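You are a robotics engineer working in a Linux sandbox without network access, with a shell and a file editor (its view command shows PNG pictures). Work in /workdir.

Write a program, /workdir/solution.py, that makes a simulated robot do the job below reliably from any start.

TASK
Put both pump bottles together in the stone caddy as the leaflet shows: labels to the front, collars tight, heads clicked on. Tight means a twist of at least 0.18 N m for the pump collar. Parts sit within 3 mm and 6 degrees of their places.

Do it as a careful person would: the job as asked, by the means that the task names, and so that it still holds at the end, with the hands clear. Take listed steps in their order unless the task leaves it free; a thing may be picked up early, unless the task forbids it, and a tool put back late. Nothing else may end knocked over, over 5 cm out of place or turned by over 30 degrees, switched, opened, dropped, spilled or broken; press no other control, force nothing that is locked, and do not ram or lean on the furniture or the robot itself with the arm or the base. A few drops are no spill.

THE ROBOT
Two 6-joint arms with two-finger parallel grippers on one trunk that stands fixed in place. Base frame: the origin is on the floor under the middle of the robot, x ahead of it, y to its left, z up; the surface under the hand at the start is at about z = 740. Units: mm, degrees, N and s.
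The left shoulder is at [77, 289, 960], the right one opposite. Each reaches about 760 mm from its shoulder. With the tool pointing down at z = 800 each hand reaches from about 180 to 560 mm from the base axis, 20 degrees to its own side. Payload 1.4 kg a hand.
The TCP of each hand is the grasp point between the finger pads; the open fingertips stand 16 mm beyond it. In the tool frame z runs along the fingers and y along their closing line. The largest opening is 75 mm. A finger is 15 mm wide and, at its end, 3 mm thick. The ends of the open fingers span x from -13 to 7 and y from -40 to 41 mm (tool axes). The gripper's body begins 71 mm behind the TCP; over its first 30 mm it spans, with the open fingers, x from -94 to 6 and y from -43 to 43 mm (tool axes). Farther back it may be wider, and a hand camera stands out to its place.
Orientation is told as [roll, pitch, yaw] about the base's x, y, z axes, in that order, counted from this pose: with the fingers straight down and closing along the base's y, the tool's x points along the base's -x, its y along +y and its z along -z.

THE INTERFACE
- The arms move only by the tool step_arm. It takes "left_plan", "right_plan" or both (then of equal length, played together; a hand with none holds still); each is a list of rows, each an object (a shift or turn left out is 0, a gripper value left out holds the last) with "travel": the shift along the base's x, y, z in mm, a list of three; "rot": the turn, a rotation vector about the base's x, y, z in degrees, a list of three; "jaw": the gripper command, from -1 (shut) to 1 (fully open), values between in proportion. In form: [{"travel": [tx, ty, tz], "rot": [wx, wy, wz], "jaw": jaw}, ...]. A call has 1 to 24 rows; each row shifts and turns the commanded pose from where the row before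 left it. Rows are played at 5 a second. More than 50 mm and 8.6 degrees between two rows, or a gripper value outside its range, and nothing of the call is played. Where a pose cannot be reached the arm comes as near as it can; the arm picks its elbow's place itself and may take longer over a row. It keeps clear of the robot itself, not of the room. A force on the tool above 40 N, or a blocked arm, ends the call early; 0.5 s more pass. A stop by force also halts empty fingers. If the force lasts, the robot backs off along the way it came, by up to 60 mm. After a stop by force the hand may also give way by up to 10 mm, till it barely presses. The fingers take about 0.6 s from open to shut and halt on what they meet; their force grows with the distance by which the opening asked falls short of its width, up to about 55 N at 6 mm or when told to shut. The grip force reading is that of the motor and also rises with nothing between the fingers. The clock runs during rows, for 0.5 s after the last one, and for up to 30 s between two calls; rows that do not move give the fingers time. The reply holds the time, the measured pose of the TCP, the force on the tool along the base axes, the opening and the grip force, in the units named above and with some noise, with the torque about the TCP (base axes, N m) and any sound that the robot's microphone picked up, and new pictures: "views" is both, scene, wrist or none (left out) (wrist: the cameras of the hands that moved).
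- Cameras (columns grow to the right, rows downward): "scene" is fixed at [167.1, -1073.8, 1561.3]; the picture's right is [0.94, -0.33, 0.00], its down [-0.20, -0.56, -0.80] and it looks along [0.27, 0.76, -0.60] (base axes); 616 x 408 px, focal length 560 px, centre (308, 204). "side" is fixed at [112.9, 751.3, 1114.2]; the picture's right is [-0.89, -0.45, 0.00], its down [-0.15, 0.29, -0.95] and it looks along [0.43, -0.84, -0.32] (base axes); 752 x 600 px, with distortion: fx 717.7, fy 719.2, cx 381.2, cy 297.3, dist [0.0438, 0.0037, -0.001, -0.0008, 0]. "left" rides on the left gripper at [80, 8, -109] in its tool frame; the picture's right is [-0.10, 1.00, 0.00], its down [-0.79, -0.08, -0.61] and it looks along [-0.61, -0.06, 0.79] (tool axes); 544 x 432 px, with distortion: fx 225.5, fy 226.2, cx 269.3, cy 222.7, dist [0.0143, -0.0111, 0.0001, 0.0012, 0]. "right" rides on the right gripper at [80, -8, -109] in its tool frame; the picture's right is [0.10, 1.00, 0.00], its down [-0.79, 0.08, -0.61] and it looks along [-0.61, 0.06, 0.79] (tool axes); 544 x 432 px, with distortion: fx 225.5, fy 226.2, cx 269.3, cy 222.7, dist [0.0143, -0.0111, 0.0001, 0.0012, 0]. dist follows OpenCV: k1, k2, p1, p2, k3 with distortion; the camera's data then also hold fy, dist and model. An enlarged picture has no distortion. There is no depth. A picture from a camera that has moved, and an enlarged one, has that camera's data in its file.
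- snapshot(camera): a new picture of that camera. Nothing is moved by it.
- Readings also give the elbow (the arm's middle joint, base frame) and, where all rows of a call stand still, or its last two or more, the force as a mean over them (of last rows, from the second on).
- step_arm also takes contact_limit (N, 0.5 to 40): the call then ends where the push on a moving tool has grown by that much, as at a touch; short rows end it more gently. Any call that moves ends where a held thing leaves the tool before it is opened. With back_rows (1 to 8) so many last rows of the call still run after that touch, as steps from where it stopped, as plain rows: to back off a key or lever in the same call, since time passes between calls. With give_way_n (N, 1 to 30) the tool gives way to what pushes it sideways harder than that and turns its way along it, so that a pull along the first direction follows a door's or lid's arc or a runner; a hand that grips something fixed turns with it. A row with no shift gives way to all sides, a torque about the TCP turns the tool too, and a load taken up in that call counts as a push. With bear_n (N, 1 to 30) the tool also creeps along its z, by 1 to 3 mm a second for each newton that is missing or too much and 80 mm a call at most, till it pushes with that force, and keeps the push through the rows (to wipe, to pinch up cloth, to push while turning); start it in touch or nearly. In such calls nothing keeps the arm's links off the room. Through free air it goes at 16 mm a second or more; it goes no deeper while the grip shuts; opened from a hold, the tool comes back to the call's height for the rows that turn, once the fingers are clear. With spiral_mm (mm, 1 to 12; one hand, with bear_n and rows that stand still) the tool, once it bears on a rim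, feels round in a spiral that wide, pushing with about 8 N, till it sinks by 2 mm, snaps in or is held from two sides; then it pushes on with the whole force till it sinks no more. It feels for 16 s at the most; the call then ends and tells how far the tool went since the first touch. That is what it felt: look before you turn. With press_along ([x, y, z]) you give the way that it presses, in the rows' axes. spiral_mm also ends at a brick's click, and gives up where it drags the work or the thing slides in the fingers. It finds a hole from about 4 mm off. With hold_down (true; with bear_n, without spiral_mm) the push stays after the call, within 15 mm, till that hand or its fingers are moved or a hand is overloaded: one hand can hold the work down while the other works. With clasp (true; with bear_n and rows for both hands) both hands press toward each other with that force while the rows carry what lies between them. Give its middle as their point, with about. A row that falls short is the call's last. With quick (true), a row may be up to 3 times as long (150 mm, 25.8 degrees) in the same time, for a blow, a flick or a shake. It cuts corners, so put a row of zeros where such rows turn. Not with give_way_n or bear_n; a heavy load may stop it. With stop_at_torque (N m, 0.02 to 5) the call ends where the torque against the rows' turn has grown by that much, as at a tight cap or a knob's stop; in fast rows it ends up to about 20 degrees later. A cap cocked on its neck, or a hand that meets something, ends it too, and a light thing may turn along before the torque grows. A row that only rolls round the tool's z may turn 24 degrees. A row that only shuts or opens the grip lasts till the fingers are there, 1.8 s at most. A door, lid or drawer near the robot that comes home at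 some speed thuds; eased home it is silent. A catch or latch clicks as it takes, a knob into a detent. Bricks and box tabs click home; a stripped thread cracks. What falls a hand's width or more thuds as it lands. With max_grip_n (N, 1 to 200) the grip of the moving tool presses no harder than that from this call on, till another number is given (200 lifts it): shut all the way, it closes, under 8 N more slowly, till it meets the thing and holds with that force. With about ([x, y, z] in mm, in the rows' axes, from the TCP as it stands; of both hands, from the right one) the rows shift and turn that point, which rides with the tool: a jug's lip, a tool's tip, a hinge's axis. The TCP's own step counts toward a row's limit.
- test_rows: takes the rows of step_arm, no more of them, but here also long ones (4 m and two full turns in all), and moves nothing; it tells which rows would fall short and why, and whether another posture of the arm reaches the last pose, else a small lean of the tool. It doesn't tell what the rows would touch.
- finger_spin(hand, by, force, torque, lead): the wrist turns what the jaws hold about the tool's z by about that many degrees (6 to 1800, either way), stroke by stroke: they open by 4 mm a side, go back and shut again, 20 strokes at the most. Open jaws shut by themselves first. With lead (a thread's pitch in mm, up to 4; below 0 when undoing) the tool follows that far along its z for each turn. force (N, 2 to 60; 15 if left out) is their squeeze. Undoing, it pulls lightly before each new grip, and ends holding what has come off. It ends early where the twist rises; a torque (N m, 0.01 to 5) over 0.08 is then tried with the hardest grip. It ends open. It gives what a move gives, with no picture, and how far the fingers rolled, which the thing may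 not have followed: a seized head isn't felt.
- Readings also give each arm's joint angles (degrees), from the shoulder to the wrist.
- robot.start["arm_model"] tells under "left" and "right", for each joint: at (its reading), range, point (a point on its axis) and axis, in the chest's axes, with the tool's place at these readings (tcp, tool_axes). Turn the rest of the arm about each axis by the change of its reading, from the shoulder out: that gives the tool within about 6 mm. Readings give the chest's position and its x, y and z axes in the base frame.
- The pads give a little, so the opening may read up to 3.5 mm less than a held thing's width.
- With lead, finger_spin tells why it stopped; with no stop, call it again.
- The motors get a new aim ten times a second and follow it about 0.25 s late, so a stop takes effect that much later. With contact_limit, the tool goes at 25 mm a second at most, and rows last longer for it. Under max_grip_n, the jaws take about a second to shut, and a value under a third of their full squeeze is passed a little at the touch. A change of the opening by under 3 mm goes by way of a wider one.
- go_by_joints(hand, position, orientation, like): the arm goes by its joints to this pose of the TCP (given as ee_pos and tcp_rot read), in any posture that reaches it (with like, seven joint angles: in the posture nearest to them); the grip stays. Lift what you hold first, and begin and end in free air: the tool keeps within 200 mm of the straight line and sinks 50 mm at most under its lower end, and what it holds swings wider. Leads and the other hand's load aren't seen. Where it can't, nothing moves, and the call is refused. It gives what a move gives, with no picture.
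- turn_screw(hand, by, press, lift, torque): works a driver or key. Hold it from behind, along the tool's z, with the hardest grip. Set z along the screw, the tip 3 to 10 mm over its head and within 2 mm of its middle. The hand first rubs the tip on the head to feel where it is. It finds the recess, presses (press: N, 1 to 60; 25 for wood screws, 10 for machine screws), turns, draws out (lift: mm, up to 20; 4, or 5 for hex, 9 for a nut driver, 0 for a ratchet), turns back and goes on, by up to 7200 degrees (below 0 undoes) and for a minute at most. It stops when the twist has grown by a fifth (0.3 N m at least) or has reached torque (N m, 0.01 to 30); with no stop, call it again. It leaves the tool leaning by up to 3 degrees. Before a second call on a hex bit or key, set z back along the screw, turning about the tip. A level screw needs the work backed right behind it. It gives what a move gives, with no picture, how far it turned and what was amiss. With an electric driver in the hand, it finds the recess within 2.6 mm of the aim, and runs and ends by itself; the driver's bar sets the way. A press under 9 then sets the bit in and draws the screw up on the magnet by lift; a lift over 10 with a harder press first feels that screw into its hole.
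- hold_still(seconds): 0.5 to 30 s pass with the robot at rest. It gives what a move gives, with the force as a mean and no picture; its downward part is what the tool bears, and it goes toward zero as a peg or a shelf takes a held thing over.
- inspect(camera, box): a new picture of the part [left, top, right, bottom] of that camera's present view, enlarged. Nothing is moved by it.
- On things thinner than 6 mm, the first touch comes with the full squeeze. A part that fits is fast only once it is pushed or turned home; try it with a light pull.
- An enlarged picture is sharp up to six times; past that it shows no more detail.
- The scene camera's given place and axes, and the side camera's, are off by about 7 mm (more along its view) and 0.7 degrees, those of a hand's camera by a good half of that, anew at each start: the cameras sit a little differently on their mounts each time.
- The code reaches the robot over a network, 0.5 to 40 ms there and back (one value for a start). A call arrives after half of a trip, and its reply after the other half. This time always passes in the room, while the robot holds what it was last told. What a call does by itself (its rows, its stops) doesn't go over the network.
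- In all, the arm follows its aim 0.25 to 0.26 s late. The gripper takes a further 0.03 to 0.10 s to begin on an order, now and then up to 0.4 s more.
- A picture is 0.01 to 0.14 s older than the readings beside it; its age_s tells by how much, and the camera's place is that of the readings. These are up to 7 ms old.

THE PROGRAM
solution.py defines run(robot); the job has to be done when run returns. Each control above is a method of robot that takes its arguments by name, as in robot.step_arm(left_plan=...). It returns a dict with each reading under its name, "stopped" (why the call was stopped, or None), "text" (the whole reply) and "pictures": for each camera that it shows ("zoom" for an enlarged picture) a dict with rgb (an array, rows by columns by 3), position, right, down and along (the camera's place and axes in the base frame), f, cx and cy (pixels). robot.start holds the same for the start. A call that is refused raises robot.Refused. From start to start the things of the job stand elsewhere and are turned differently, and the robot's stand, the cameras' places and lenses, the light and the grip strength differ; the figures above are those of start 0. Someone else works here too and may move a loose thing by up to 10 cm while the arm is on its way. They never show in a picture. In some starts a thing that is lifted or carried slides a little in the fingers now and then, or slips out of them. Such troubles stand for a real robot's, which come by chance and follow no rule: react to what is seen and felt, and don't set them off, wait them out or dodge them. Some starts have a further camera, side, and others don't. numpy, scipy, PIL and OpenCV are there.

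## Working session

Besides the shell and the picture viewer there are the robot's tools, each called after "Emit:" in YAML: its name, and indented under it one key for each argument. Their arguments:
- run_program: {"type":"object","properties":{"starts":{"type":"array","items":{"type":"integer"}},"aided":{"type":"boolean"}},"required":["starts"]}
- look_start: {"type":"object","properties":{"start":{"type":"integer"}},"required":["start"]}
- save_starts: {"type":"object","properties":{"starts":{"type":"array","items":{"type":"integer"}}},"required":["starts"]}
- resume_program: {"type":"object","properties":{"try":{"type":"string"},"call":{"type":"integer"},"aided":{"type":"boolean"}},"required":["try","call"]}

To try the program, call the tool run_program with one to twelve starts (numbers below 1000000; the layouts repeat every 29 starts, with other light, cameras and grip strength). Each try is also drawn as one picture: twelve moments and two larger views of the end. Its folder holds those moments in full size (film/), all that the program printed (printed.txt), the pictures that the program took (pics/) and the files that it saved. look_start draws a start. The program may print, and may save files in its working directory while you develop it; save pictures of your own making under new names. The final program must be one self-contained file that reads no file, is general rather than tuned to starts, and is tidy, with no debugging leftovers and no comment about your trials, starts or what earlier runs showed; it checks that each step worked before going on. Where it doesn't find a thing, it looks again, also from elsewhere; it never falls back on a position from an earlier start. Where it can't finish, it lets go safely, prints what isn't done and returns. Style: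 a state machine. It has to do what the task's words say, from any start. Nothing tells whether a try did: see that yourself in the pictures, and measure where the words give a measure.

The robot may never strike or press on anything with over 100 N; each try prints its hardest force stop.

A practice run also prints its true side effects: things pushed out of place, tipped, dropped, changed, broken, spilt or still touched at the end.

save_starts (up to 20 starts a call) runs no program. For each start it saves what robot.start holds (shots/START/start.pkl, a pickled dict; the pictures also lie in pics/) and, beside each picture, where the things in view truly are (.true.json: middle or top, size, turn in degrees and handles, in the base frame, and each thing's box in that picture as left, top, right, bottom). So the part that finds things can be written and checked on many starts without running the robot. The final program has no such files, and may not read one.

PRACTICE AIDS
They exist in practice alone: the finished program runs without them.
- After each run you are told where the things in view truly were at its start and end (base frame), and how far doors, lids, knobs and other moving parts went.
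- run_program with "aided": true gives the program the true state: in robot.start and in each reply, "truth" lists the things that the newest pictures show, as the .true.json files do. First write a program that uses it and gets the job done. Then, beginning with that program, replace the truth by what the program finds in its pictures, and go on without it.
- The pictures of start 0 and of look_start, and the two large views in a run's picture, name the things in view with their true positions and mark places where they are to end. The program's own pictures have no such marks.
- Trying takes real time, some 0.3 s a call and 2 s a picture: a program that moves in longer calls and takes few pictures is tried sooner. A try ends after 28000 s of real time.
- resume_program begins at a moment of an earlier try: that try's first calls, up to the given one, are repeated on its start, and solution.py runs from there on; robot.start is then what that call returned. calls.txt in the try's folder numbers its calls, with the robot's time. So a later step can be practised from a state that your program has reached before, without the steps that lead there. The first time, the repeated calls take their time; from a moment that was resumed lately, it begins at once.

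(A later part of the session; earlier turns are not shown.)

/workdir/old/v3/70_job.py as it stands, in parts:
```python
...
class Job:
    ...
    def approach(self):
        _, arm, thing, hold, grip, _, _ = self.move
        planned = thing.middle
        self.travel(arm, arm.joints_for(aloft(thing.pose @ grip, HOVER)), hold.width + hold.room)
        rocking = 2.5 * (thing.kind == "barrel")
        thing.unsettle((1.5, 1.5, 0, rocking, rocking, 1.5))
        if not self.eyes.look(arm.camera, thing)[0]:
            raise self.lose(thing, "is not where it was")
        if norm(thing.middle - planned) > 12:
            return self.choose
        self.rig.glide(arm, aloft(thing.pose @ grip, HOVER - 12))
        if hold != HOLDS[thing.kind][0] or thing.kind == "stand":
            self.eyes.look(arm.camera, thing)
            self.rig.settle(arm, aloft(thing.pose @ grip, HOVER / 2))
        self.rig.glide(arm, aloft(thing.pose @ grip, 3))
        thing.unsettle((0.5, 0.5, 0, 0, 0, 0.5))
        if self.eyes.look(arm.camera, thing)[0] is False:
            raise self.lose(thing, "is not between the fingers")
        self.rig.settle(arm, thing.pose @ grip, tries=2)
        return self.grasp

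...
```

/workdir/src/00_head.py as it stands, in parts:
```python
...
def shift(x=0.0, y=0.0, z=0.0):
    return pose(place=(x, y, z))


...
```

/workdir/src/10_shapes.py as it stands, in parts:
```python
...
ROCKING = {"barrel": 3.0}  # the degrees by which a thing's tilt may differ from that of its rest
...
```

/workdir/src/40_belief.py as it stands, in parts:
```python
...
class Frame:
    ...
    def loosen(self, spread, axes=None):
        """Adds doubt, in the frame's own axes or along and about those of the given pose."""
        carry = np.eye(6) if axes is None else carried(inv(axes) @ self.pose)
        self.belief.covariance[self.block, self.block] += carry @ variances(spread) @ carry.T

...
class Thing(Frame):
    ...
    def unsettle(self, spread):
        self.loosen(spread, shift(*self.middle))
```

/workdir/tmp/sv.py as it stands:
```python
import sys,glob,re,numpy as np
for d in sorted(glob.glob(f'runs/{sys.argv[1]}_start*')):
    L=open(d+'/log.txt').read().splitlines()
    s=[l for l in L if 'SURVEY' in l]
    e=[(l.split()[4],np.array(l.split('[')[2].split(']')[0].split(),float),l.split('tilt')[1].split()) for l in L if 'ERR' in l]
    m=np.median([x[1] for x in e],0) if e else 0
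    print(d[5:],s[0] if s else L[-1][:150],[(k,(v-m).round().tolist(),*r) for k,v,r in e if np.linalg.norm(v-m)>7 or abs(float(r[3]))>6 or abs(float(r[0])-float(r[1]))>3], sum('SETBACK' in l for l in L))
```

```bash
cd /workdir; python tmp/sv.py 046
```

```text
046_start1018 [85 t67 c29] SURVEY 0 {} {} ['springt1'] [] 0
046_start1019 [62 t33 c25] SURVEY 0 {} {} ['barrelt1'] [] 0
046_start1021 [65 t33 c23] SURVEY 0 {} {} [] [] 0
046_start1038 [67 t35 c27] SURVEY 0 {} {} [] [] 0
046_start1048 [62 t31 c24] SURVEY 0 {} {} ['barrelt1'] [] 0
046_start1050 [64 t31 c23] SURVEY 0 {} {} [] [] 0
046_start1067 [71 t37 c27] SURVEY 0 {} {} [] [] 0
046_start1077 [64 t33 c24] SURVEY 0 {} {} ['barrelt1'] [] 0
046_start1079 [67 t33 c24] SURVEY 0 {} {} [] [] 0
046_start1108 [65 t33 c24] SURVEY 0 {} {} [] [] 0
046_start1137 [63 t33 c24] SURVEY 0 {} {} [] [] 0
046_start1166 [68 t38 c29] SURVEY 0 {} {} [] [('barrel', [4.0, -2.0, 1.0], '90', '84', 'dyaw', '-1')] 0
```

```bash
cd /workdir && for r in 1019 1048 1166; do echo $r; grep "barrel" runs/046_start$r/log.txt | cut -c1-150 | head -32; done
```

```text
1019
[6 t4 c6]   blob scene grey [ 304. -199.] 3548 [('barrel', 1637, 83), ('collar', 1554, 0)]
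[31 t4 c11]   blob side grey [ 563. -175.] 1083 [('barrel', 953, 83)]
[31 t4 c11]   fit 27 side barrel m0.95 s1.00 x0 step [ 0.1 -0.5  1.  -0.8 -0.   0.2] scale 5.3
[31 t4 c11]        barrel at [ 580.3 -147.   751.9] tilt 83.2 yaw -34.0 TRUE d=[ 6.3  1.  -0.1] tilt 84 yaw -34.0
[49 t21 c15]   fit 41 left barrel m0.85 s1.00 x2 step [ 1.4 -0.6 -1.5  0.6 -0.3 -0.3] scale 2.3
[49 t21 c15]        barrel at [ 578.4 -147.4  751.4] tilt 83.7 yaw -33.9 TRUE d=[ 4.4  0.6 -0.6] tilt 84 yaw -34.0
[56 t28 c18]   fit 43 right barrel m0.92 s1.00 x1 step [ 0.3 -1.8 -2.6 -0.1  0.1 -0.2] scale 2.2
[56 t28 c18]        barrel at [ 578.5 -147.4  751.4] tilt 83.6 yaw -33.8 TRUE d=[ 4.5  0.6 -0.6] tilt 84 yaw -34.0
[58 t28 c19]   blob right grey [ 328. -289.] 934 [('barrel', 1897, 83)]
[58 t28 c19]   fit 44 right barrel m0.92 s1.00 x5 step [-0.2  7.3  0.5  6.5  0.   0.1] scale 2.6
[58 t28 c19]        barrel at [ 351.2 -279.6  752. ] tilt 90.3 yaw -69.0 TRUE d=[ 5.2 -0.6 -1. ] tilt 91 yaw -69.0
[62 t33 c25] SURVEY 0 {} {} ['barrelt1']
[62 t33 c25] ERR barrel [ 4.4  0.7 -0.6] tilt 84 84 dyaw 0
[62 t33 c25] ERR barrel [ 5.1 -0.6 -1. ] tilt 90 91 dyaw 0
1048
[9 t3 c7]   blob scene grey [ 560. -155.] 356 [('barrel', 1262, 83)]
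[9 t3 c7]   fit 7 scene barrel m0.89 s1.00 x0 step [-0.   1.1  0.8 -0.1  0.  -0.2] scale 2.7
[9 t3 c7]        barrel at [ 571.4 -135.9  751.9] tilt 83.8 yaw -33.2 TRUE d=[-2.6 12.1 -0.1] tilt 84 yaw -34.0
[14 t3 c8]   blob scene grey [ 304. -379.] 253 [('barrel', 267, 83)]
[24 t3 c11]   fit 20 side barrel m0.86 s1.00 x0 step [-1.2  0.1 -0.9  0.1 -0.1  0.1] scale 4.0
[24 t3 c11]        barrel at [ 574.  -144.6  751.5] tilt 83.7 yaw -33.5 TRUE d=[ 0.   3.4 -0.5] tilt 84 yaw -34.0
[49 t20 c14]   fit 41 left barrel m0.94 s1.00 x1 step [-0.2  0.4  0.1  0.2 -0.2 -0.4] scale 2.3
[49 t20 c14]        barrel at [ 571.7 -144.4  751.4] tilt 83.8 yaw -33.5 TRUE d=[-2.3  3.6 -0.6] tilt 84 yaw -34.0
[57 t26 c18]   blob right grey [ 325. -283.] 954 [('barrel', 1923, 83)]
[57 t26 c18]   fit 43 right barrel m0.82 s1.00 x4 step [ 0.1  5.4 -0.2  6.5 -0.   0.1] scale 2.6
[57 t26 c18]        barrel at [ 346.5 -275.   751.8] tilt 90.2 yaw -69.0 TRUE d=[ 0.5  4.  -1.2] tilt 91 yaw -69.0
[62 t31 c24] SURVEY 0 {} {} ['barrelt1']
[62 t31 c24] ERR barrel [-1.7  3.6 -0.6] tilt 84 84 dyaw 0
[62 t31 c24] ERR barrel [ 1.2  2.5 -1.1] tilt 90 91 dyaw 0
1166
[9 t3 c7]   blob scene grey [ 286. -635.] 878 [('barrel', 1368, 83)]
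[10 t3 c7]   blob scene grey [ 807. -308.] 515 [('barrel', 1668, 83)]
[10 t3 c7]   fit 7 scene barrel m0.80 s1.00 x5 step [-2.2  8.6  1.4  6.4  0.2 -0.2] scale 2.8
[10 t3 c7]        barrel at [ 791.7 -295.3  751.8] tilt 90.2 yaw 56.0 TRUE d=[ 0.7  3.7 -0.2] tilt 84 yaw 52.0
[11 t3 c7]   blob scene grey [ 428. -530.] 588 [('barrel', 1530, 83)]
[11 t3 c8]   fit 8 scene barrel m0.93 s1.00 x0 step [-0.1  1.9  1.1 -0.3 -0.   0.3] scale 3.0
[11 t3 c8]        barrel at [ 416.7 -513.4  751.9] tilt 83.7 yaw 28.3 TRUE d=[-0.3  3.6  0.9] tilt 84 yaw 29.0
[25 t3 c12]   fit 21 side barrel m0.50 s0.62 x2 step [ 0.8  1.1  4.  -0.2  0.6 -0. ] scale 4.4
[26 t3 c12]   fit 22 side barrel m0.91 s1.00 x0 step [-2.   1.1  0.3  0.2  0.   0. ] scale 6.0
[26 t3 c12]        barrel at [ 417.7 -515.9  751.7] tilt 83.8 yaw 28.5 TRUE d=[0.7 1.1 0.7] tilt 84 yaw 29.0
[45 t19 c16]   blob left grey [ 430. -542.] 150 [('barrel', 1330, 83)]
[46 t19 c16]   fit 38 left barrel m0.71 s1.00 x1 step [ 0.7 -1.3  0.9  0.   0.1  0.2] scale 1.7
[46 t19 c16]        barrel at [ 415.2 -516.7  751.2] tilt 83.9 yaw 28.7 TRUE d=[-1.8  0.3  0.2] tilt 84 yaw 29.0
[49 t19 c16]   fit 41 left barrel m0.88 s1.00 x3 step [ 4.9  0.7  3.3 -0.3 -4.7 -0.1] scale 1.4
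[49 t19 c16]        barrel at [ 791.  -296.9  752.7] tilt 90.1 yaw 51.8 TRUE d=[0.  2.1 0.7] tilt 84 yaw 52.0
[57 t26 c20]   blob left grey [ 810. -308.] 137 [('barrel', 1203, 83)]
[58 t26 c20]   fit 46 left barrel m0.62 s1.00 x1 step [ 0.2 -0.   0.8 -0.1 -0.6 -0.1] scale 1.7
[58 t26 c20]        barrel at [ 791.8 -297.5  752.7] tilt 90.0 yaw 51.4 TRUE d=[0.8 1.5 0.7] tilt 84 yaw 52.0
[68 t38 c29] ERR barrel [0.6 0.5 0.6] tilt 90 84 dyaw -1
[68 t38 c29] ERR barrel [-2.2  0.2  0.3] tilt 84 84 dyaw 0
```

```bash
cd /workdir && grep -n "unsettle\|ROCKING" src/*.py | cut -c1-170
```

```text
src/10_shapes.py:203:ROCKING = {"barrel": 3.0}  # the degrees by which a thing's tilt may differ from that of its rest
src/40_belief.py:232:        self.unsettle(spread)
src/40_belief.py:236:        rocking = ROCKING.get(self.kind, 0.3)
src/40_belief.py:253:    def unsettle(self, spread):
src/50_rig.py:275:            thing.unsettle((7, 7, 0, 0, 0, 3))
src/60_find.py:190:        slack = math.sqrt(np.trace(self.belief.spread(None, camera)[3:, 3:]) + ROCKING.get(guess.kind, 0) ** 2)
src/60_find.py:219:            thing.unsettle((0.08 * shape.radius, 0.08 * shape.radius, 0, 0, 0, 3))
src/70_job.py:241:        planned, rocking = thing.middle, ROCKING.get(thing.kind, 0)
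src/70_job.py:243:        thing.unsettle((1.5, 1.5, 0, rocking, rocking, 1.5))
src/70_job.py:253:        thing.unsettle((0.5, 0.5, 0, 0, 0, 0.5))
src/70_job.py:264:            thing.unsettle((4, 4, 0, 0, 0, 6))
src/70_job.py:341:                part.unsettle((0.8, 0.8, 0.6, 0.3, 0.3, 0.3))
src/70_job.py:361:        caddy.unsettle((1, 1, 0, 0, 0, 0.5))
src/70_job.py:369:            caddy.unsettle((snags, snags, 0, 0, 0, snags / 2))
src/70_job.py:471:        self.scene.pockets[self.side].parent.unsettle((1, 1, 0, 0, 0, 0.5))
src/70_job.py:509:            caddy.unsettle((3, 3, 0, 0, 0, 1.5))
src/70_job.py:511:                caddy.unsettle((12, 12, 0, 0, 0, 5))
src/70_job.py:526:            head.unsettle((0.3, 0.3, 1, 0, 0, 2))
```

```bash
cd /workdir && cat > tmp/e.py <<'E'
from dev.sub import *
sub('src/40_belief.py','''        self.loosen(spread, shift(*self.middle))
''','''        self.loosen(spread, shift(*self.middle))

    def stir(self, spread, turn):
        """Adds doubt about the place and the turn of a thing on the table."""
        rocking = min(ROCKING.get(self.kind, 0), turn ** 3)
        self.unsettle((spread, spread, 0, rocking, rocking, turn))
''')
sub('src/40_belief.py','''min(ROCKING.get(self.kind, 0), turn ** 3)''','''ROCKING.get(self.kind, 0) * (turn > 1)''')
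sub('src/50_rig.py','thing.unsettle((7, 7, 0, 0, 0, 3))','thing.stir(7, 3)')
sub('src/60_find.py','thing.unsettle((0.08 * shape.radius, 0.08 * shape.radius, 0, 0, 0, 3))','thing.stir(0.08 * shape.radius, 3)')
sub('src/70_job.py','planned, rocking = thing.middle, ROCKING.get(thing.kind, 0)','planned = thing.middle',
'thing.unsettle((1.5, 1.5, 0, rocking, rocking, 1.5))','thing.stir(1.5, 1.5)',
'thing.unsettle((0.5, 0.5, 0, 0, 0, 0.5))','thing.stir(0.5, 0.5)',
'thing.unsettle((4, 4, 0, 0, 0, 6))','thing.stir(4, 6)',
'caddy.unsettle((1, 1, 0, 0, 0, 0.5))','caddy.stir(1, 0.5)',
'caddy.unsettle((snags, snags, 0, 0, 0, snags / 2))','caddy.stir(snags, snags / 2)',
'parent.unsettle((1, 1, 0, 0, 0, 0.5))','parent.stir(1, 0.5)',
'caddy.unsettle((3, 3, 0, 0, 0, 1.5))','caddy.stir(3, 1.5)',
'caddy.unsettle((12, 12, 0, 0, 0, 5))','caddy.stir(12, 5)')
E
python -m tmp.e; grep -n "clear\b\|sure" src/10_shapes.py | head; sed -n 1,120p src/10_shapes.py
```

```text
53:    sure = 0.6  # the part of its outline that has to be found where it is expected
54:    clear = 0.8  # the same, where its place is in doubt
86:    detail, tries, worth, sure, clear, phases = 0.55, 16, 100, 0.74, 0.74, np.arange(0, 360, 45.0)
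213:# For keeping clear, a thing is a few blocks with rounded corners along its own z axis.
# ---------------------------------------------------------------------------- shapes


class Solid:
    """A convex piece of a thing."""

    def __init__(self, points):
        self.points = np.asarray(points, float)
        hull = ConvexHull(self.points)
        self.planes = hull.equations[np.unique(hull.equations.round(4), axis=0, return_index=True)[1]]
        self.middle = self.points.mean(0)
        self.radius = norm(self.points - self.middle, axis=1).max()
        face, corner = np.nonzero(hull.neighbors > np.arange(hull.nsimplex)[:, None])
        sides = hull.equations[np.c_[face, hull.neighbors[face, corner]]]
        ends = np.c_[hull.simplices[face, (corner + 1) % 3], hull.simplices[face, (corner + 2) % 3]]
        bent = (sides[:, 0, :3] * sides[:, 1, :3]).sum(1) < 0.99999
        self.edges, self.sides = self.points[ends[bent]], sides[bent]

    def hides(self, eye, points, grow):
        """Which points lie in or behind this piece, seen from the eye."""
        rays = points - eye
        result = np.zeros(len(points), bool)
        reach = np.clip(rays @ (self.middle - eye) / (rays * rays).sum(1), 0, 1)
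        near = norm(eye + reach[:, None] * rays - self.middle, axis=1) < self.radius + abs(grow)
        if near.any():
            height = self.planes[:, :3] @ eye + self.planes[:, 3] - grow
            slope = rays[near] @ self.planes[:, :3].T + 1e-12
            crossing = -height / slope
            enter = np.where(slope < 0, crossing, 0).max(1)
            leave = np.where(slope > 0, crossing, 1).min(1)
            result[near] = np.maximum(enter, 0) < np.minimum(leave, 1)
        return result

    def outline(self, eye):
        """The edges of the silhouette, each running so that edge x ray points outwards."""
        edges = self.edges[(self.sides @ np.r_[eye, 1] > 0).sum(1) == 1]
        a, b = edges[:, 0], edges[:, 1]
        inward = (np.cross(b - a, a - eye) * (a - self.middle)).sum(1) < 0
        edges[inward] = edges[inward, ::-1]
        return edges


class Shape:
    """Convex pieces, lines on their faces, and the change of colour that sets the whole off.

    rough is how far the true outline may stray from this one, either how much an edge counts whose
    colours change the other way, and shade the height up to which the outline is lost in its shadow.
    """

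    detail = 2.5  # the longest step by which it may be sought
    tries = 3  # from how many starts it is fitted
    worth = 30  # the number of independent points on its contour
    sure = 0.6  # the part of its outline that has to be found where it is expected
    clear = 0.8  # the same, where its place is in doubt
    phases = (0.0,)

    def __init__(self, pieces, tint, marks=(), rough=0.15, either=0.2, shade=-1.0):
        self.solids = [Solid(piece) for piece in pieces]
        self.tint, self.rough, self.either, self.shade = np.array(tint, np.float32), rough, either, shade
        self.marks = [np.stack([loop, np.roll(loop, 1, 0)], 1) for loop in marks]
        self.points = np.vstack(pieces)
        self.middle = (self.points.min(0) + self.points.max(0)) / 2
        self.radius = norm(self.points - self.middle, axis=1).max()

    def hides(self, eye, points, grow=-0.05):
        return np.any([solid.hides(eye, points, grow) for solid in self.solids], axis=0)

    def contour(self, eye, count):
        """Points spread evenly over the edges that the eye sees, their tangents, and which are outermost."""
        edges = np.vstack([solid.outline(eye) for solid in self.solids] + self.marks)
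        a, b = edges[:, 0], edges[:, 1]
        length = norm(unit(a - eye) - unit(b - eye), axis=1) + 1e-12
        at = (np.arange(count) + 0.5) / count * length.sum()
        edge = np.searchsorted(length.cumsum(), at)
        points = b[edge] + (a - b)[edge] * ((length.cumsum()[edge] - at) / length[edge])[:, None]
        tangents = unit(b - a)[edge]
        beyond = points + 0.8 * unit(np.cross(tangents, points - eye))
        outer = ~self.hides(eye, eye + 3 * (beyond - eye))
        seen = ~self.hides(eye, points) & (outer | bool(self.marks)) & (points[:, 2] > self.shade)
        return points[seen], tangents[seen], outer[seen]


class Coil(Shape):
    """The spring. Its contour is both edges of its wire, which may begin at any phase around the axis."""

    detail, tries, worth, sure, clear, phases = 0.55, 16, 100, 0.74, 0.74, np.arange(0, 360, 45.0)
    RADIUS, WIRE, TURNS, LENGTH = 7.6, 0.75, 6, 26.0

    def __init__(self):
        super().__init__([lathe((8.3, 0), (8.3, self.LENGTH))], (0, 0, 0), rough=0.1, either=1.0)

    def contour(self, eye, count):
        turns = np.linspace(-1, self.TURNS + 1, count)
        wire = np.c_[self.RADIUS * np.cos(2 * math.pi * turns), self.RADIUS * np.sin(2 * math.pi * turns),
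                     np.interp(turns, (0, self.TURNS), (self.WIRE, self.LENGTH - self.WIRE))]
        tangents = unit(np.gradient(wire, axis=0)) * (-1) ** np.arange(count)[:, None]
        points = wire + self.WIRE * unit(np.cross(tangents, wire - eye))
        along = unit(points - eye) @ (wire - eye).T
        crossed = ((wire - eye) ** 2).sum(1) - along ** 2 < self.WIRE ** 2
        seen = ~(crossed & (abs(turns[:, None] - turns) > 0.1)).any(1)
        return points[seen], tangents[seen], seen[seen]


class Head(Shape):
    """The pump head. Seen at a grazing angle its glossy top mirrors the room, and has no outline to go by."""

    def __init__(self):
        tip = (-38, 4.8, 3.25, 18.2)
        super().__init__([lathe((10.6, 0), (11.05, 0.6), (11.45, 9.4)),
                          lathe((13.6, 8.5), (15.9, 10.6), (17, 12.84), (17, 21.5), (14.04, 25)),
                          spout((-12, 10.6, 4.8, 18.6), (-27.8, 7.8, 3.2, 20), tip)],
                         DARK, [ring(14.04, 25), spout(tip)], rough=0.25)

    def contour(self, eye, count):
        points, tangents, outer = super().contour(eye, count)
        near_rim = (points[:, :2] @ eye[:2] > 0) & (norm(points[:, :2], axis=1) < 15)
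        plain = ~outer | near_rim | (unit(np.cross(tangents, points - eye))[:, 2] < 0.95)
        return points[plain], tangents[plain], outer[plain]
```

```bash
cd /workdir && sed -i 's/ROCKING.get(self.kind, 0) \* (turn > 1)/min(ROCKING.get(self.kind, 0), 2 * turn)/' src/40_belief.py && python dev/lint.py | tail -4 | cut -c1-200; cat runs/0{29,30,31,34,37,38,39,40,41,43}_start*/printed.txt | grep Setback | sed 's/[0-9.]\+ *N//; s/left\|right//' | cut -c1-110 | sort | uniq -c | sort -rn; dev/B
```

```text
unused globals {'run'}
attrs never stored ['as_rotvec', 'equations', 'as_matrix', '_replace', 'from_matrix', 'neighbors', 'Refused', 'simplices', 'from_euler', 'step_arm', 'go_by_joints', 'nsimplex', 'snapshot', 'inspect', 
attrs never loaded []
lines 2715 >120: 0 >130: 0 max 120
     14 Setback in approach: the spring is not where it was.
     10 Setback in approach: the collar is not where it was.
      6 Setback in approach: the head is not where it was.
      2 Setback in insert: the caddy is not seen where it should be.
      2 Setback in insert: the barrel is not seen where it should be.
      2 Setback in grasp: the fingers did not close on the head.
      2 Setback in approach: the piston is not where it was.
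      2 Setback in approach: the amber is not where it was.
      1 Setback in tighten: the collar is not seen where it should be.
      1 Setback in tighten: the  hand was held back.
      1 Setback in set_down: the stand did not stay where it was put.
      1 Setback in set_down: the barrel did not stay where it was put.
      1 Setback in insert: the spring does not go in.
      1 Setback in insert: the  arm does not reach.
      1 Setback in grasp: the barrel has slipped from the fingers.
      1 Setback in confirm: the head is not seen in its place.
      1 Setback in carry: the  hand was held back.
      1 Setback in carry: the  arm was stopped: stopped in row 9 (right hand): the held thing left the tool; the comma
      1 Setback in carry: the  arm was stopped: stopped in row 24 (right hand): the held thing left the tool; the comm
      1 Setback in carry: the  arm was stopped: stopped in row 19 (right hand): the held thing left the tool; the comm
      1 Setback in carry: the  arm was stopped: stopped in row 17 (left hand): the held thing left the tool; the comma
      1 Setback in carry: the  arm was stopped: stopped in row 11 (right hand): the held thing left the tool; the comm
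      1 Setback in carry: the  arm was stopped: stopped in row 10 (right hand): the held thing left the tool; the comm
      1 Setback in carry: the  arm was stopped: stopped in row 1 (right hand): the held thing left the tool; the comma
      1 Setback in carry: the  arm was stopped: stopped in row 1 (left hand): the held thing left the tool; the comman
      1 Setback in approach: the spring is not between the fingers.
      1 Setback in approach: the green is not where it was.
      1 Setback in approach: the amber is not between the fingers.
      1 Setback in approach: the  hand was held back.
2825 lines
```

Emit:
run_program:
  starts: [3020,3022,3039,3019,3000,3001,3002,3003,3004,3005,3006,3007]

```text
start 3020: the program ran to its end; ended at 841 s after 694 calls; force stops 0; side effects: none; picture: runs/047_start3020/film.png
truly, at the start (base frame, mm): stone caddy middle [581.0, 34.0, 756.0], turned 9.0 degrees; hand wash bottle middle [604.0, 161.0, 794.0], turned -51.0 degrees; pump barrel middle [346.0, -279.0, 753.0], turned -69.0 degrees; pump spring middle [446.0, -7.0, 753.0], turned 123.0 degrees; pump piston middle [569.0, -389.0, 764.0], turned -22.0 degrees; dish soap bottle middle [664.0, 295.0, 794.0], turned -113.0 degrees; pump barrel middle [574.0, -148.0, 752.0], turned -34.0 degrees; pump spring middle [398.0, 11.0, 753.0], turned 81.0 degrees; pump piston middle [414.0, -152.0, 764.0], turned -177.0 degrees; pump collar middle [488.0, 213.0, 755.0], turned 12.0 degrees; pump head middle [546.0, 296.0, 752.0], turned -126.0 degrees; pump collar middle [407.0, 152.0, 755.0], turned -14.0 degrees; pump head middle [425.0, 356.0, 752.0], turned -111.0 degrees; pump stand middle [622.0, -215.0, 778.0], turned -90.0 degrees
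truly, at the end (base frame, mm): stone caddy middle [581.0, 34.0, 756.0], turned 9.0 degrees; hand wash bottle middle [529.0, 25.0, 802.0], turned 8.0 degrees; pump barrel middle [632.0, 42.0, 815.0], turned 40.0 degrees; pump spring middle [632.0, 41.0, 843.0], turned 179.0 degrees; pump piston middle [529.0, 25.0, 880.0], turned -27.0 degrees; dish soap bottle middle [632.0, 42.0, 802.0], turned 8.0 degrees; pump barrel middle [529.0, 25.0, 815.0], turned 86.0 degrees; pump spring middle [531.0, 25.0, 843.0], turned 10.0 degrees; pump piston middle [632.0, 42.0, 880.0], turned 145.0 degrees; pump collar middle [529.0, 25.0, 858.0], turned 11.0 degrees; pump head middle [531.0, 15.0, 906.0], turned 9.0 degrees; pump collar middle [632.0, 42.0, 858.0], turned -76.0 degrees; pump head middle [634.0, 32.0, 906.0], turned 9.0 degrees
Both pump bottles are put together.

start 3022: the program ran to its end; ended at 753 s after 611 calls; force stops 0; side effects: none; picture: runs/047_start3022/film.png
truly, at the start (base frame, mm): stone caddy middle [490.0, -134.0, 756.0], turned -170.0 degrees; hand wash bottle middle [502.0, 54.0, 794.0], turned 103.0 degrees; pump barrel middle [791.0, -299.0, 752.0], turned 52.0 degrees; pump spring middle [519.0, -447.0, 753.0], turned -13.0 degrees; pump piston middle [414.0, -443.0, 764.0], turned -76.0 degrees; dish soap bottle middle [733.0, 151.0, 794.0], turned -107.0 degrees; pump barrel middle [417.0, -517.0, 751.0], turned 29.0 degrees; pump spring middle [404.0, 8.0, 753.0], turned 42.0 degrees; pump piston middle [655.0, -102.0, 764.0], turned 11.0 degrees; pump collar middle [431.0, 62.0, 755.0], turned 14.0 degrees; pump head middle [590.0, 248.0, 752.0], turned -66.0 degrees; pump collar middle [522.0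, 160.0, 755.0], turned -95.0 degrees; pump head middle [385.0, 243.0, 752.0], turned -106.0 degrees; pump stand middle [622.0, -315.0, 778.0], turned -90.0 degrees
truly, at the end (base frame, mm): stone caddy middle [490.0, -134.0, 756.0], turned -170.0 degrees; hand wash bottle middle [542.0, -125.0, 802.0], turned -171.0 degrees; pump barrel middle [542.0, -125.0, 815.0], turned 39.0 degrees; pump spring middle [438.0, -144.0, 843.0], turned -16.0 degrees; pump piston middle [542.0, -125.0, 880.0], turned -92.0 degrees; dish soap bottle middle [439.0, -143.0, 802.0], turned -172.0 degrees; pump barrel middle [439.0, -143.0, 815.0], turned 65.0 degrees; pump spring middle [541.0, -126.0, 843.0], turned -32.0 degrees; pump piston middle [439.0, -143.0, 880.0], turned -93.0 degrees; pump collar middle [542.0, -125.0, 858.0], turned 23.0 degrees; pump head middle [540.0, -115.0, 906.0], turned -171.0 degrees; pump collar middle [439.0, -143.0, 858.0], turned 161.0 degrees; pump head middle [437.0, -133.0, 906.0], turned -171.0 degrees; pump stand middle [622.0, -317.0, 778.0], turned -90.0 degrees
Both pump bottles are put together.

start 3039: the program ran to its end; ended at 745 s after 590 calls; force stops 0; side effects: none; picture: runs/047_start3039/film.png
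truly, at the start (base frame, mm): stone caddy middle [542.0, 5.0, 756.0], turned -81.0 degrees; hand wash bottle middle [631.0, 173.0, 794.0], turned -62.0 degrees; pump barrel middle [355.0, -136.0, 753.0], turned -99.0 degrees; pump spring middle [405.0, 119.0, 753.0], turned -109.0 degrees; pump piston middle [474.0, -417.0, 764.0], turned -36.0 degrees; dish soap bottle middle [734.0, 226.0, 794.0], turned -65.0 degrees; pump barrel middle [409.0, -24.0, 752.0], turned -60.0 degrees; pump spring middle [436.0, 73.0, 753.0], turned -49.0 degrees; pump piston middle [476.0, -238.0, 764.0], turned -27.0 degrees; pump collar middle [516.0, 199.0, 755.0], turned -47.0 degrees; pump head middle [585.0, 305.0, 752.0], turned -70.0 degrees; pump collar middle [412.0, 216.0, 755.0], turned -72.0 degrees; pump head middle [451.0, 395.0, 752.0], turned 89.0 degrees; pump stand middle [622.0, -215.0, 778.0], turned -90.0 degrees
truly, at the end (base frame, mm): stone caddy middle [542.0, 5.0, 756.0], turned -81.0 degrees; hand wash bottle middle [534.0, 56.0, 802.0], turned -83.0 degrees; pump barrel middle [534.0, 57.0, 815.0], turned 129.0 degrees; pump spring middle [549.0, -48.0, 843.0], turned -91.0 degrees; pump piston middle [534.0, 56.0, 880.0], turned -64.0 degrees; dish soap bottle middle [550.0, -47.0, 802.0], turned -83.0 degrees; pump barrel middle [550.0, -47.0, 815.0], turned 31.0 degrees; pump spring middle [534.0, 57.0, 843.0], turned -29.0 degrees; pump piston middle [550.0, -47.0, 880.0], turned -8.0 degrees; pump collar middle [534.0, 56.0, 858.0], turned -110.0 degrees; pump head middle [540.0, -49.0, 906.0], turned -81.0 degrees; pump collar middle [550.0, -47.0, 858.0], turned -134.0 degrees; pump head middle [524.0, 55.0, 907.0], turned -82.0 degrees
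Both pump bottles are put together.

start 3019: the program ran to its end; ended at 678 s after 561 calls; force stops 0; side effects: none; picture: runs/047_start3019/film.png
truly, at the start (base frame, mm): stone caddy middle [436.0, -164.0, 756.0], turned -100.0 degrees; hand wash bottle middle [540.0, 73.0, 794.0], turned -48.0 degrees; pump barrel middle [704.0, -369.0, 752.0], turned 164.0 degrees; pump spring middle [398.0, -343.0, 753.0], turned 76.0 degrees; pump piston middle [556.0, -578.0, 764.0], turned 12.0 degrees; dish soap bottle middle [583.0, 197.0, 794.0], turned -106.0 degrees; pump barrel middle [353.0, -462.0, 751.0], turned 18.0 degrees; pump spring middle [291.0, -450.0, 753.0], turned -45.0 degrees; pump piston middle [347.0, -345.0, 764.0], turned -124.0 degrees; pump collar middle [398.0, -10.0, 755.0], turned -117.0 degrees; pump head middle [327.0, 97.0, 752.0], turned -51.0 degrees; pump collar middle [422.0, 69.0, 755.0], turned -59.0 degrees; pump head middle [350.0, 211.0, 752.0], turned -81.0 degrees; pump stand middle [572.0, -365.0, 778.0], turned -90.0 degrees
truly, at the end (base frame, mm): stone caddy middle [436.0, -164.0, 756.0], turned -100.0 degrees; hand wash bottle middle [445.0, -113.0, 802.0], turned -102.0 degrees; pump barrel middle [428.0, -215.0, 815.0], turned 70.0 degrees; pump spring middle [446.0, -114.0, 843.0], turned 143.0 degrees; pump piston middle [428.0, -215.0, 880.0], turned -11.0 degrees; dish soap bottle middle [427.0, -215.0, 802.0], turned -101.0 degrees; pump barrel middle [445.0, -114.0, 815.0], turned 42.0 degrees; pump spring middle [427.0, -215.0, 843.0], turned 40.0 degrees; pump piston middle [446.0, -114.0, 880.0], turned -139.0 degrees; pump collar middle [445.0, -113.0, 858.0], turned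 -166.0 degrees; pump head middle [435.0, -112.0, 906.0], turned -100.0 degrees; pump collar middle [427.0, -215.0, 858.0], turned 160.0 degrees; pump head middle [417.0, -214.0, 906.0], turned -100.0 degrees; pump stand middle [572.0, -365.0, 778.0], turned -90.0 degrees
Both pump bottles are put together.

start 3000: the program ran to its end; ended at 682 s after 554 calls; force stops 0; side effects: none; picture: runs/047_start3000/film.png
truly, at the start (base frame, mm): stone caddy middle [388.0, 32.0, 756.0], turned 155.0 degrees; hand wash bottle middle [433.0, 211.0, 794.0], turned -94.0 degrees; pump barrel middle [526.0, 226.0, 752.0], turned 47.0 degrees; pump spring middle [443.0, -144.0, 753.0], turned -78.0 degrees; pump piston middle [424.0, -313.0, 764.0], turned -139.0 degrees; dish soap bottle middle [585.0, 320.0, 794.0], turned -136.0 degrees; pump barrel middle [380.0, -218.0, 752.0], turned -94.0 degrees; pump spring middle [459.0, -96.0, 753.0], turned -84.0 degrees; pump piston middle [316.0, -98.0, 764.0], turned -3.0 degrees; pump collar middle [344.0, 163.0, 755.0], turned -76.0 degrees; pump head middle [431.0, 295.0, 752.0], turned 32.0 degrees; pump collar middle [327.0, 269.0, 755.0], turned -62.0 degrees; pump head middle [384.0, 376.0, 752.0], turned -115.0 degrees; pump stand middle [522.0, -215.0, 778.0], turned -90.0 degrees
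truly, at the end (base frame, mm): stone caddy middle [388.0, 32.0, 756.0], turned 155.0 degrees; hand wash bottle middle [436.0, 10.0, 802.0], turned 154.0 degrees; pump barrel middle [436.0, 10.0, 815.0], turned -12.0 degrees; pump spring middle [341.0, 52.0, 843.0], turned 41.0 degrees; pump piston middle [341.0, 53.0, 880.0], turned -103.0 degrees; dish soap bottle middle [341.0, 53.0, 802.0], turned 155.0 degrees; pump barrel middle [341.0, 54.0, 815.0], turned 84.0 degrees; pump spring middle [435.0, 11.0, 843.0], turned -91.0 degrees; pump piston middle [436.0, 10.0, 880.0], turned -80.0 degrees; pump collar middle [341.0, 53.0, 858.0], turned 136.0 degrees; pump head middle [345.0, 63.0, 906.0], turned 155.0 degrees; pump collar middle [436.0, 10.0, 858.0], turned -152.0 degrees; pump head middle [440.0, 20.0, 907.0], turned 156.0 degrees; pump stand middle [522.0, -215.0, 778.0], turned -90.0 degrees
Both pump bottles are put together.

start 3001: the program ran to its end; ended at 1039 s after 906 calls; force stops 20, the hardest at 40 N; side effects: none; picture: runs/047_start3001/film.png
truly, at the start (base frame, mm): stone caddy middle [534.0, -132.0, 756.0], turned 121.0 degrees; hand wash bottle middle [451.0, 47.0, 794.0], turned -61.0 degrees; pump barrel middle [473.0, -348.0, 751.0], turned -165.0 degrees; pump spring middle [477.0, -495.0, 753.0], turned 44.0 degrees; pump piston middle [314.0, -168.0, 764.0], turned 25.0 degrees; dish soap bottle middle [616.0, 57.0, 794.0], turned -145.0 degrees; pump barrel middle [383.0, -461.0, 751.0], turned -91.0 degrees; pump spring middle [390.0, -358.0, 753.0], turned 35.0 degrees; pump piston middle [430.0, -558.0, 764.0], turned 106.0 degrees; pump collar middle [361.0, -79.0, 755.0], turned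 -119.0 degrees; pump head middle [467.0, 167.0, 752.0], turned -33.0 degrees; pump collar middle [350.0, 137.0, 755.0], turned -86.0 degrees; pump head middle [361.0, 241.0, 752.0], turned -69.0 degrees; pump stand middle [572.0, -365.0, 778.0], turned -90.0 degrees
truly, at the end (base frame, mm): stone caddy middle [534.0, -132.0, 756.0], turned 120.0 degrees; hand wash bottle middle [560.0, -177.0, 802.0], turned 118.0 degrees; pump barrel middle [507.0, -88.0, 815.0], turned 124.0 degrees; pump spring middle [560.0, -178.0, 843.0], turned 104.0 degrees; pump piston middle [508.0, -87.0, 880.0], turned 14.0 degrees; dish soap bottle middle [508.0, -87.0, 802.0], turned 119.0 degrees; pump barrel middle [560.0, -177.0, 815.0], turned 108.0 degrees; pump spring middle [508.0, -88.0, 843.0], turned 107.0 degrees; pump piston middle [560.0, -178.0, 880.0], turned -150.0 degrees; pump collar middle [508.0, -87.0, 858.0], turned -132.0 degrees; pump head middle [517.0, -82.0, 906.0], turned 120.0 degrees; pump collar middle [560.0, -177.0, 858.0], turned -108.0 degrees; pump head middle [569.0, -172.0, 906.0], turned 120.0 degrees; pump stand middle [572.0, -365.0, 778.0], turned -90.0 degrees
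e stop); the commanded pose is now the measured one.
Setback in recover: the right arm was stopped: stopped in row 3 (right hand): the force on the tool passed its limit at 40 N (the readings are from after the stop); the commanded pose is now the measured one.
Setback in recover: the right arm was stopped: stopped in row 3 (right hand): the force on the tool passed its limit at 40 N (the readings are from after the stop); the commanded pose is now the measured one.
Setback in recover: the right arm was stopped: stopped in row 3 (right hand): the force on the tool passed its limit at 40 N (the readings are from after the stop); the commanded pose is now the measured one.
Setback in recover: the right arm was stopped: stopped in row 3 (right hand): the force on the tool passed its limit at 40 N (the readings are from after the stop); the commanded pose is now the measured one.
Setback in recover: the right arm was stopped: stopped in row 3 (right hand): the force on the tool passed its limit at 40 N (the readings are from after the stop); the commanded pose is now the measured one.
Setback in recover: the right arm was stopped: stopped in row 3 (right hand): the force on the tool passed its limit at 40 N (the readings are from after the stop); the commanded pose is now the measured one.
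Setback in recover: the right arm was stopped: stopped in row 3 (right hand): the force on the tool passed its limit at 40 N (the readings are from after the stop); the commanded pose is now the measured one.
Setback in recover: the right arm was stopped: stopped in row 3 (right hand): the force on the tool passed its limit at 40 N (the readings are from after the stop); the commanded pose is now the measured one.
Setback in recover: the right arm was stopped: stopped in row 3 (right hand): the force on the tool passed its limit at 40 N (the readings are from after the stop); the commanded pose is now the measured one.
Setback in recover: the right arm was stopped: stopped in row 3 (right hand): the force on the tool passed its limit at 40 N (the readings are from after the stop); the commanded pose is now the measured one.
Setback in recover: the right arm was stopped: stopped in row 3 (right hand): the force on the tool passed its limit at 40 N (the readings are from after the stop); the commanded pose is now the measured one.
Setback in approach: the barrel is not where it was.
Setback in approach: the amber is not between the fingers.
Both pump bottles are put together.

start 3002: the program ran to its end; ended at 765 s after 636 calls; force stops 0; side effects: none; picture: runs/047_start3002/film.png
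truly, at the start (base frame, mm): stone caddy middle [574.0, -157.0, 756.0], turned -80.0 degrees; hand wash bottle middle [789.0, -65.0, 794.0], turned -81.0 degrees; pump barrel middle [770.0, -445.0, 752.0], turned 43.0 degrees; pump spring middle [411.0, -112.0, 753.0], turned -101.0 degrees; pump piston middle [764.0, -292.0, 764.0], turned 1.0 degrees; dish soap bottle middle [590.0, 62.0, 794.0], turned -86.0 degrees; pump barrel middle [481.0, -380.0, 752.0], turned 129.0 degrees; pump spring middle [461.0, -301.0, 753.0], turned -154.0 degrees; pump piston middle [450.0, -534.0, 764.0], turned -153.0 degrees; pump collar middle [455.0, -35.0, 755.0], turned -15.0 degrees; pump head middle [498.0, 114.0, 752.0], turned -106.0 degrees; pump collar middle [498.0, 39.0, 755.0], turned -66.0 degrees; pump head middle [506.0, 203.0, 752.0], turned -105.0 degrees; pump stand middle [672.0, -415.0, 778.0], turned -90.0 degrees
truly, at the end (base frame, mm): stone caddy middle [574.0, -157.0, 756.0], turned -80.0 degrees; hand wash bottle middle [565.0, -106.0, 802.0], turned -81.0 degrees; pump barrel middle [583.0, -208.0, 815.0], turned 42.0 degrees; pump spring middle [584.0, -208.0, 843.0], turned 143.0 degrees; pump piston middle [566.0, -106.0, 880.0], turned -30.0 degrees; dish soap bottle middle [583.0, -208.0, 802.0], turned -81.0 degrees; pump barrel middle [565.0, -106.0, 815.0], turned 54.0 degrees; pump spring middle [565.0, -107.0, 843.0], turned -162.0 degrees; pump piston middle [584.0, -208.0, 880.0], turned -110.0 degrees; pump collar middle [583.0, -208.0, 858.0], turned 35.0 degrees; pump head middle [573.0, -210.0, 906.0], turned -78.0 degrees; pump collar middle [565.0, -106.0, 858.0], turned -151.0 degrees; pump head middle [555.0, -108.0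, 906.0], turned -80.0 degrees
Both pump bottles are put together.

start 3003: the program ran to its end; ended at 706 s after 585 calls; force stops 0; side effects: none; picture: runs/047_start3003/film.png
truly, at the start (base frame, mm): stone caddy middle [475.0, -58.0, 756.0], turned 171.0 degrees; hand wash bottle middle [533.0, 92.0, 794.0], turned -119.0 degrees; pump barrel middle [664.0, -385.0, 752.0], turned 168.0 degrees; pump spring middle [585.0, -190.0, 753.0], turned 56.0 degrees; pump piston middle [326.0, -370.0, 764.0], turned -49.0 degrees; dish soap bottle middle [511.0, 190.0, 794.0], turned -94.0 degrees; pump barrel middle [533.0, -470.0, 752.0], turned 104.0 degrees; pump spring middle [308.0, -170.0, 753.0], turned 170.0 degrees; pump piston middle [457.0, -416.0, 764.0], turned -117.0 degrees; pump collar middle [413.0, 59.0, 755.0], turned 20.0 degrees; pump head middle [527.0, 261.0, 752.0], turned -94.0 degrees; pump collar middle [324.0, 159.0, 755.0], turned -106.0 degrees; pump head middle [488.0, 350.0, 752.0], turned -60.0 degrees; pump stand middle [572.0, -315.0, 778.0], turned -90.0 degrees
truly, at the end (base frame, mm): stone caddy middle [475.0, -58.0, 756.0], turned 171.0 degrees; hand wash bottle middle [526.0, -67.0, 802.0], turned 170.0 degrees; pump barrel middle [525.0, -67.0, 815.0], turned 165.0 degrees; pump spring middle [424.0, -50.0, 843.0], turned 168.0 degrees; pump piston middle [526.0, -67.0, 880.0], turned -117.0 degrees; dish soap bottle middle [423.0, -50.0, 802.0], turned 169.0 degrees; pump barrel middle [423.0, -51.0, 815.0], turned 167.0 degrees; pump spring middle [524.0, -67.0, 843.0], turned -92.0 degrees; pump piston middle [423.0, -51.0, 880.0], turned 44.0 degrees; pump collar middle [423.0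, -50.0, 858.0], turned -30.0 degrees; pump head middle [425.0, -40.0, 907.0], turned 170.0 degrees; pump collar middle [526.0, -67.0, 858.0], turned -130.0 degrees; pump head middle [528.0, -57.0, 906.0], turned 170.0 degrees; pump stand middle [572.0, -315.0, 778.0], turned -90.0 degrees
Both pump bottles are put together.

start 3004: the program ran to its end; ended at 699 s after 593 calls; force stops 0; side effects: none; picture: runs/047_start3004/film.png
truly, at the start (base frame, mm): stone caddy middle [470.0, 30.0, 756.0], turned -159.0 degrees; hand wash bottle middle [522.0, 192.0, 794.0], turned 163.0 degrees; pump barrel middle [639.0, 56.0, 752.0], turned -29.0 degrees; pump spring middle [522.0, -109.0, 753.0], turned -113.0 degrees; pump piston middle [441.0, -285.0, 764.0], turned 115.0 degrees; dish soap bottle middle [579.0, 309.0, 794.0], turned -129.0 degrees; pump barrel middle [421.0, -200.0, 752.0], turned 165.0 degrees; pump spring middle [461.0, -109.0, 753.0], turned 169.0 degrees; pump piston middle [629.0, -360.0, 764.0], turned -99.0 degrees; pump collar middle [358.0, 177.0, 755.0], turned -113.0 degrees; pump head middle [459.0, 301.0, 752.0], turned -102.0 degrees; pump collar middle [388.0, 271.0, 755.0], turned -107.0 degrees; pump head middle [468.0, 384.0, 752.0], turned -65.0 degrees; pump stand middle [572.0, -215.0, 778.0], turned -90.0 degrees
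truly, at the end (base frame, mm): stone caddy middle [470.0, 30.0, 756.0], turned -159.0 degrees; hand wash bottle middle [519.0, 48.0, 802.0], turned -160.0 degrees; pump barrel middle [422.0, 11.0, 815.0], turned 78.0 degrees; pump spring middle [424.0, 11.0, 843.0], turned -114.0 degrees; pump piston middle [519.0, 48.0, 880.0], turned 147.0 degrees; dish soap bottle middle [422.0, 11.0, 802.0], turned -160.0 degrees; pump barrel middle [519.0, 49.0, 815.0], turned 84.0 degrees; pump spring middle [519.0, 49.0, 843.0], turned -171.0 degrees; pump piston middle [423.0, 11.0, 880.0], turned 36.0 degrees; pump collar middle [519.0, 48.0, 858.0], turned 155.0 degrees; pump head middle [515.0, 58.0, 907.0], turned -160.0 degrees; pump collar middle [422.0, 11.0, 858.0], turned 147.0 degrees; pump head middle [419.0, 20.0, 906.0], turned -160.0 degrees; pump stand middle [572.0, -215.0, 778.0], turned -90.0 degrees
Both pump bottles are put together.

start 3005: the program ran to its end; ended at 880 s after 749 calls; force stops 0; side effects: none; picture: runs/047_start3005/film.png
truly, at the start (base frame, mm): stone caddy middle [600.0, -12.0, 756.0], turned -94.0 degrees; hand wash bottle middle [760.0, 59.0, 794.0], turned -57.0 degrees; pump barrel middle [544.0, -216.0, 752.0], turned 69.0 degrees; pump spring middle [471.0, -97.0, 753.0], turned 173.0 degrees; pump piston middle [710.0, -97.0, 764.0], turned -151.0 degrees; dish soap bottle middle [663.0, 255.0, 794.0], turned -114.0 degrees; pump barrel middle [554.0, -405.0, 752.0], turned 179.0 degrees; pump spring middle [757.0, -319.0, 753.0], turned 158.0 degrees; pump piston middle [416.0, -138.0, 764.0], turned -106.0 degrees; pump collar middle [436.0, -25.0, 755.0], turned -12.0 degrees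; pump head middle [555.0, 262.0, 752.0], turned -110.0 degrees; pump collar middle [494.0, 179.0, 755.0], turned 24.0 degrees; pump head middle [445.0, 314.0, 752.0], turned -59.0 degrees; pump stand middle [672.0, -265.0, 778.0], turned -90.0 degrees
truly, at the end (base frame, mm): stone caddy middle [600.0, -11.0, 756.0], turned -96.0 degrees; hand wash bottle middle [605.0, 40.0, 802.0], turned -97.0 degrees; pump barrel middle [594.0, -63.0, 815.0], turned 82.0 degrees; pump piston middle [595.0, -63.0, 880.0], turned 157.0 degrees; dish soap bottle middle [595.0, -63.0, 802.0], turned -96.0 degrees; pump barrel middle [605.0, 40.0, 815.0], turned 135.0 degrees; pump piston middle [605.0, 40.0, 880.0], turned -52.0 degrees; pump collar middle [605.0, 40.0, 858.0], turned 36.0 degrees; pump head middle [584.0, -62.0, 906.0], turned -96.0 degrees; pump collar middle [595.0, -63.0, 858.0], turned -35.0 degrees; pump head middle [595.0, 41.0, 906.0], turned -94.0 degrees
Setback in insert: the barrel is not seen where it should be.
Both pump bottles are put together.

start 3006: the program ran to its end; ended at 816 s after 696 calls; force stops 0; side effects: none; picture: runs/047_start3006/film.png
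truly, at the start (base frame, mm): stone caddy middle [427.0, -218.0, 756.0], turned -101.0 degrees; hand wash bottle middle [537.0, -65.0, 794.0], turned 84.0 degrees; pump barrel middle [599.0, -220.0, 752.0], turned 110.0 degrees; pump spring middle [542.0, -508.0, 753.0], turned 127.0 degrees; pump piston middle [321.0, -433.0, 764.0], turned -21.0 degrees; dish soap bottle middle [460.0, 78.0, 794.0], turned 148.0 degrees; pump barrel middle [411.0, -490.0, 752.0], turned 161.0 degrees; pump spring middle [509.0, -436.0, 753.0], turned 50.0 degrees; pump piston middle [555.0, -582.0, 764.0], turned -175.0 degrees; pump collar middle [380.0, -41.0, 755.0], turned 60.0 degrees; pump head middle [440.0, 169.0, 752.0], turned -102.0 degrees; pump collar middle [353.0, 112.0, 755.0], turned 142.0 degrees; pump head middle [330.0, 254.0, 752.0], turned -89.0 degrees; pump stand middle [572.0, -365.0, 778.0], turned -90.0 degrees
truly, at the end (base frame, mm): stone caddy middle [427.0, -218.0, 756.0], turned -101.0 degrees; hand wash bottle middle [437.0, -166.0, 802.0], turned -102.0 degrees; pump barrel middle [418.0, -269.0, 815.0], turned 20.0 degrees; pump piston middle [437.0, -166.0, 880.0], turned 164.0 degrees; dish soap bottle middle [417.0, -269.0, 802.0], turned -102.0 degrees; pump barrel middle [437.0, -166.0, 815.0], turned 26.0 degrees; pump spring middle [417.0, -269.0, 843.0], turned 49.0 degrees; pump piston middle [418.0, -269.0, 880.0], turned 135.0 degrees; pump collar middle [437.0, -166.0, 858.0], turned 59.0 degrees; pump head middle [427.0, -164.0, 906.0], turned -101.0 degrees; pump collar middle [417.0, -269.0, 858.0], turned -18.0 degrees; pump head middle [407.0, -267.0, 906.0], turned -101.0 degrees; pump stand middle [572.0, -365.0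, 778.0], turned -90.0 degrees
Setback in approach: the amber is not where it was.
Setback in set_down: the right arm was stopped: stopped in row 4 (right hand): the held thing left the tool; the commanded pose is now the measured one.
Setback in approach: the spring is not where it was.
Both pump bottles are put together.

start 3007: the program ran to its end; ended at 705 s after 578 calls; force stops 0; side effects: none; picture: runs/047_start3007/film.png
truly, at the start (base frame, mm): stone caddy middle [417.0, -187.0, 756.0], turned -1.0 degrees; hand wash bottle middle [676.0, 36.0, 794.0], turned -84.0 degrees; pump barrel middle [493.0, 34.0, 752.0], turned 35.0 degrees; pump spring middle [531.0, -104.0, 753.0], turned 158.0 degrees; pump piston middle [645.0, -285.0, 764.0], turned 91.0 degrees; dish soap bottle middle [595.0, 112.0, 794.0], turned -93.0 degrees; pump barrel middle [615.0, -163.0, 752.0], turned 62.0 degrees; pump spring middle [395.0, -6.0, 753.0], turned -121.0 degrees; pump piston middle [314.0, -272.0, 764.0], turned -79.0 degrees; pump collar middle [338.0, 31.0, 755.0], turned -72.0 degrees; pump head middle [506.0, 137.0, 752.0], turned -20.0 degrees; pump collar middle [338.0, 101.0, 755.0], turned -76.0 degrees; pump head middle [443.0, 278.0, 752.0], turned -124.0 degrees; pump stand middle [572.0, -365.0, 778.0], turned -90.0 degrees
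truly, at the end (base frame, mm): stone caddy middle [417.0, -187.0, 756.0], turned -1.0 degrees; hand wash bottle middle [365.0, -186.0, 802.0], turned -2.0 degrees; pump barrel middle [469.0, -187.0, 815.0], turned 49.0 degrees; pump spring middle [366.0, -185.0, 843.0], turned 105.0 degrees; pump piston middle [365.0, -185.0, 880.0], turned 87.0 degrees; dish soap bottle middle [469.0, -188.0, 802.0], turned -3.0 degrees; pump barrel middle [365.0, -186.0, 815.0], turned 40.0 degrees; pump spring middle [469.0, -187.0, 843.0], turned -116.0 degrees; pump piston middle [469.0, -187.0, 880.0], turned -43.0 degrees; pump collar middle [365.0, -186.0, 858.0], turned -105.0 degrees; pump head middle [468.0, -198.0, 906.0], turned -3.0 degrees; pump collar middle [469.0, -188.0, 858.0], turned -90.0 degrees; pump head middle [365.0, -196.0, 906.0], turned -2.0 degrees; pump stand middle [572.0, -365.0, 778.0], turned -90.0 degrees
Both pump bottles are put together.
```

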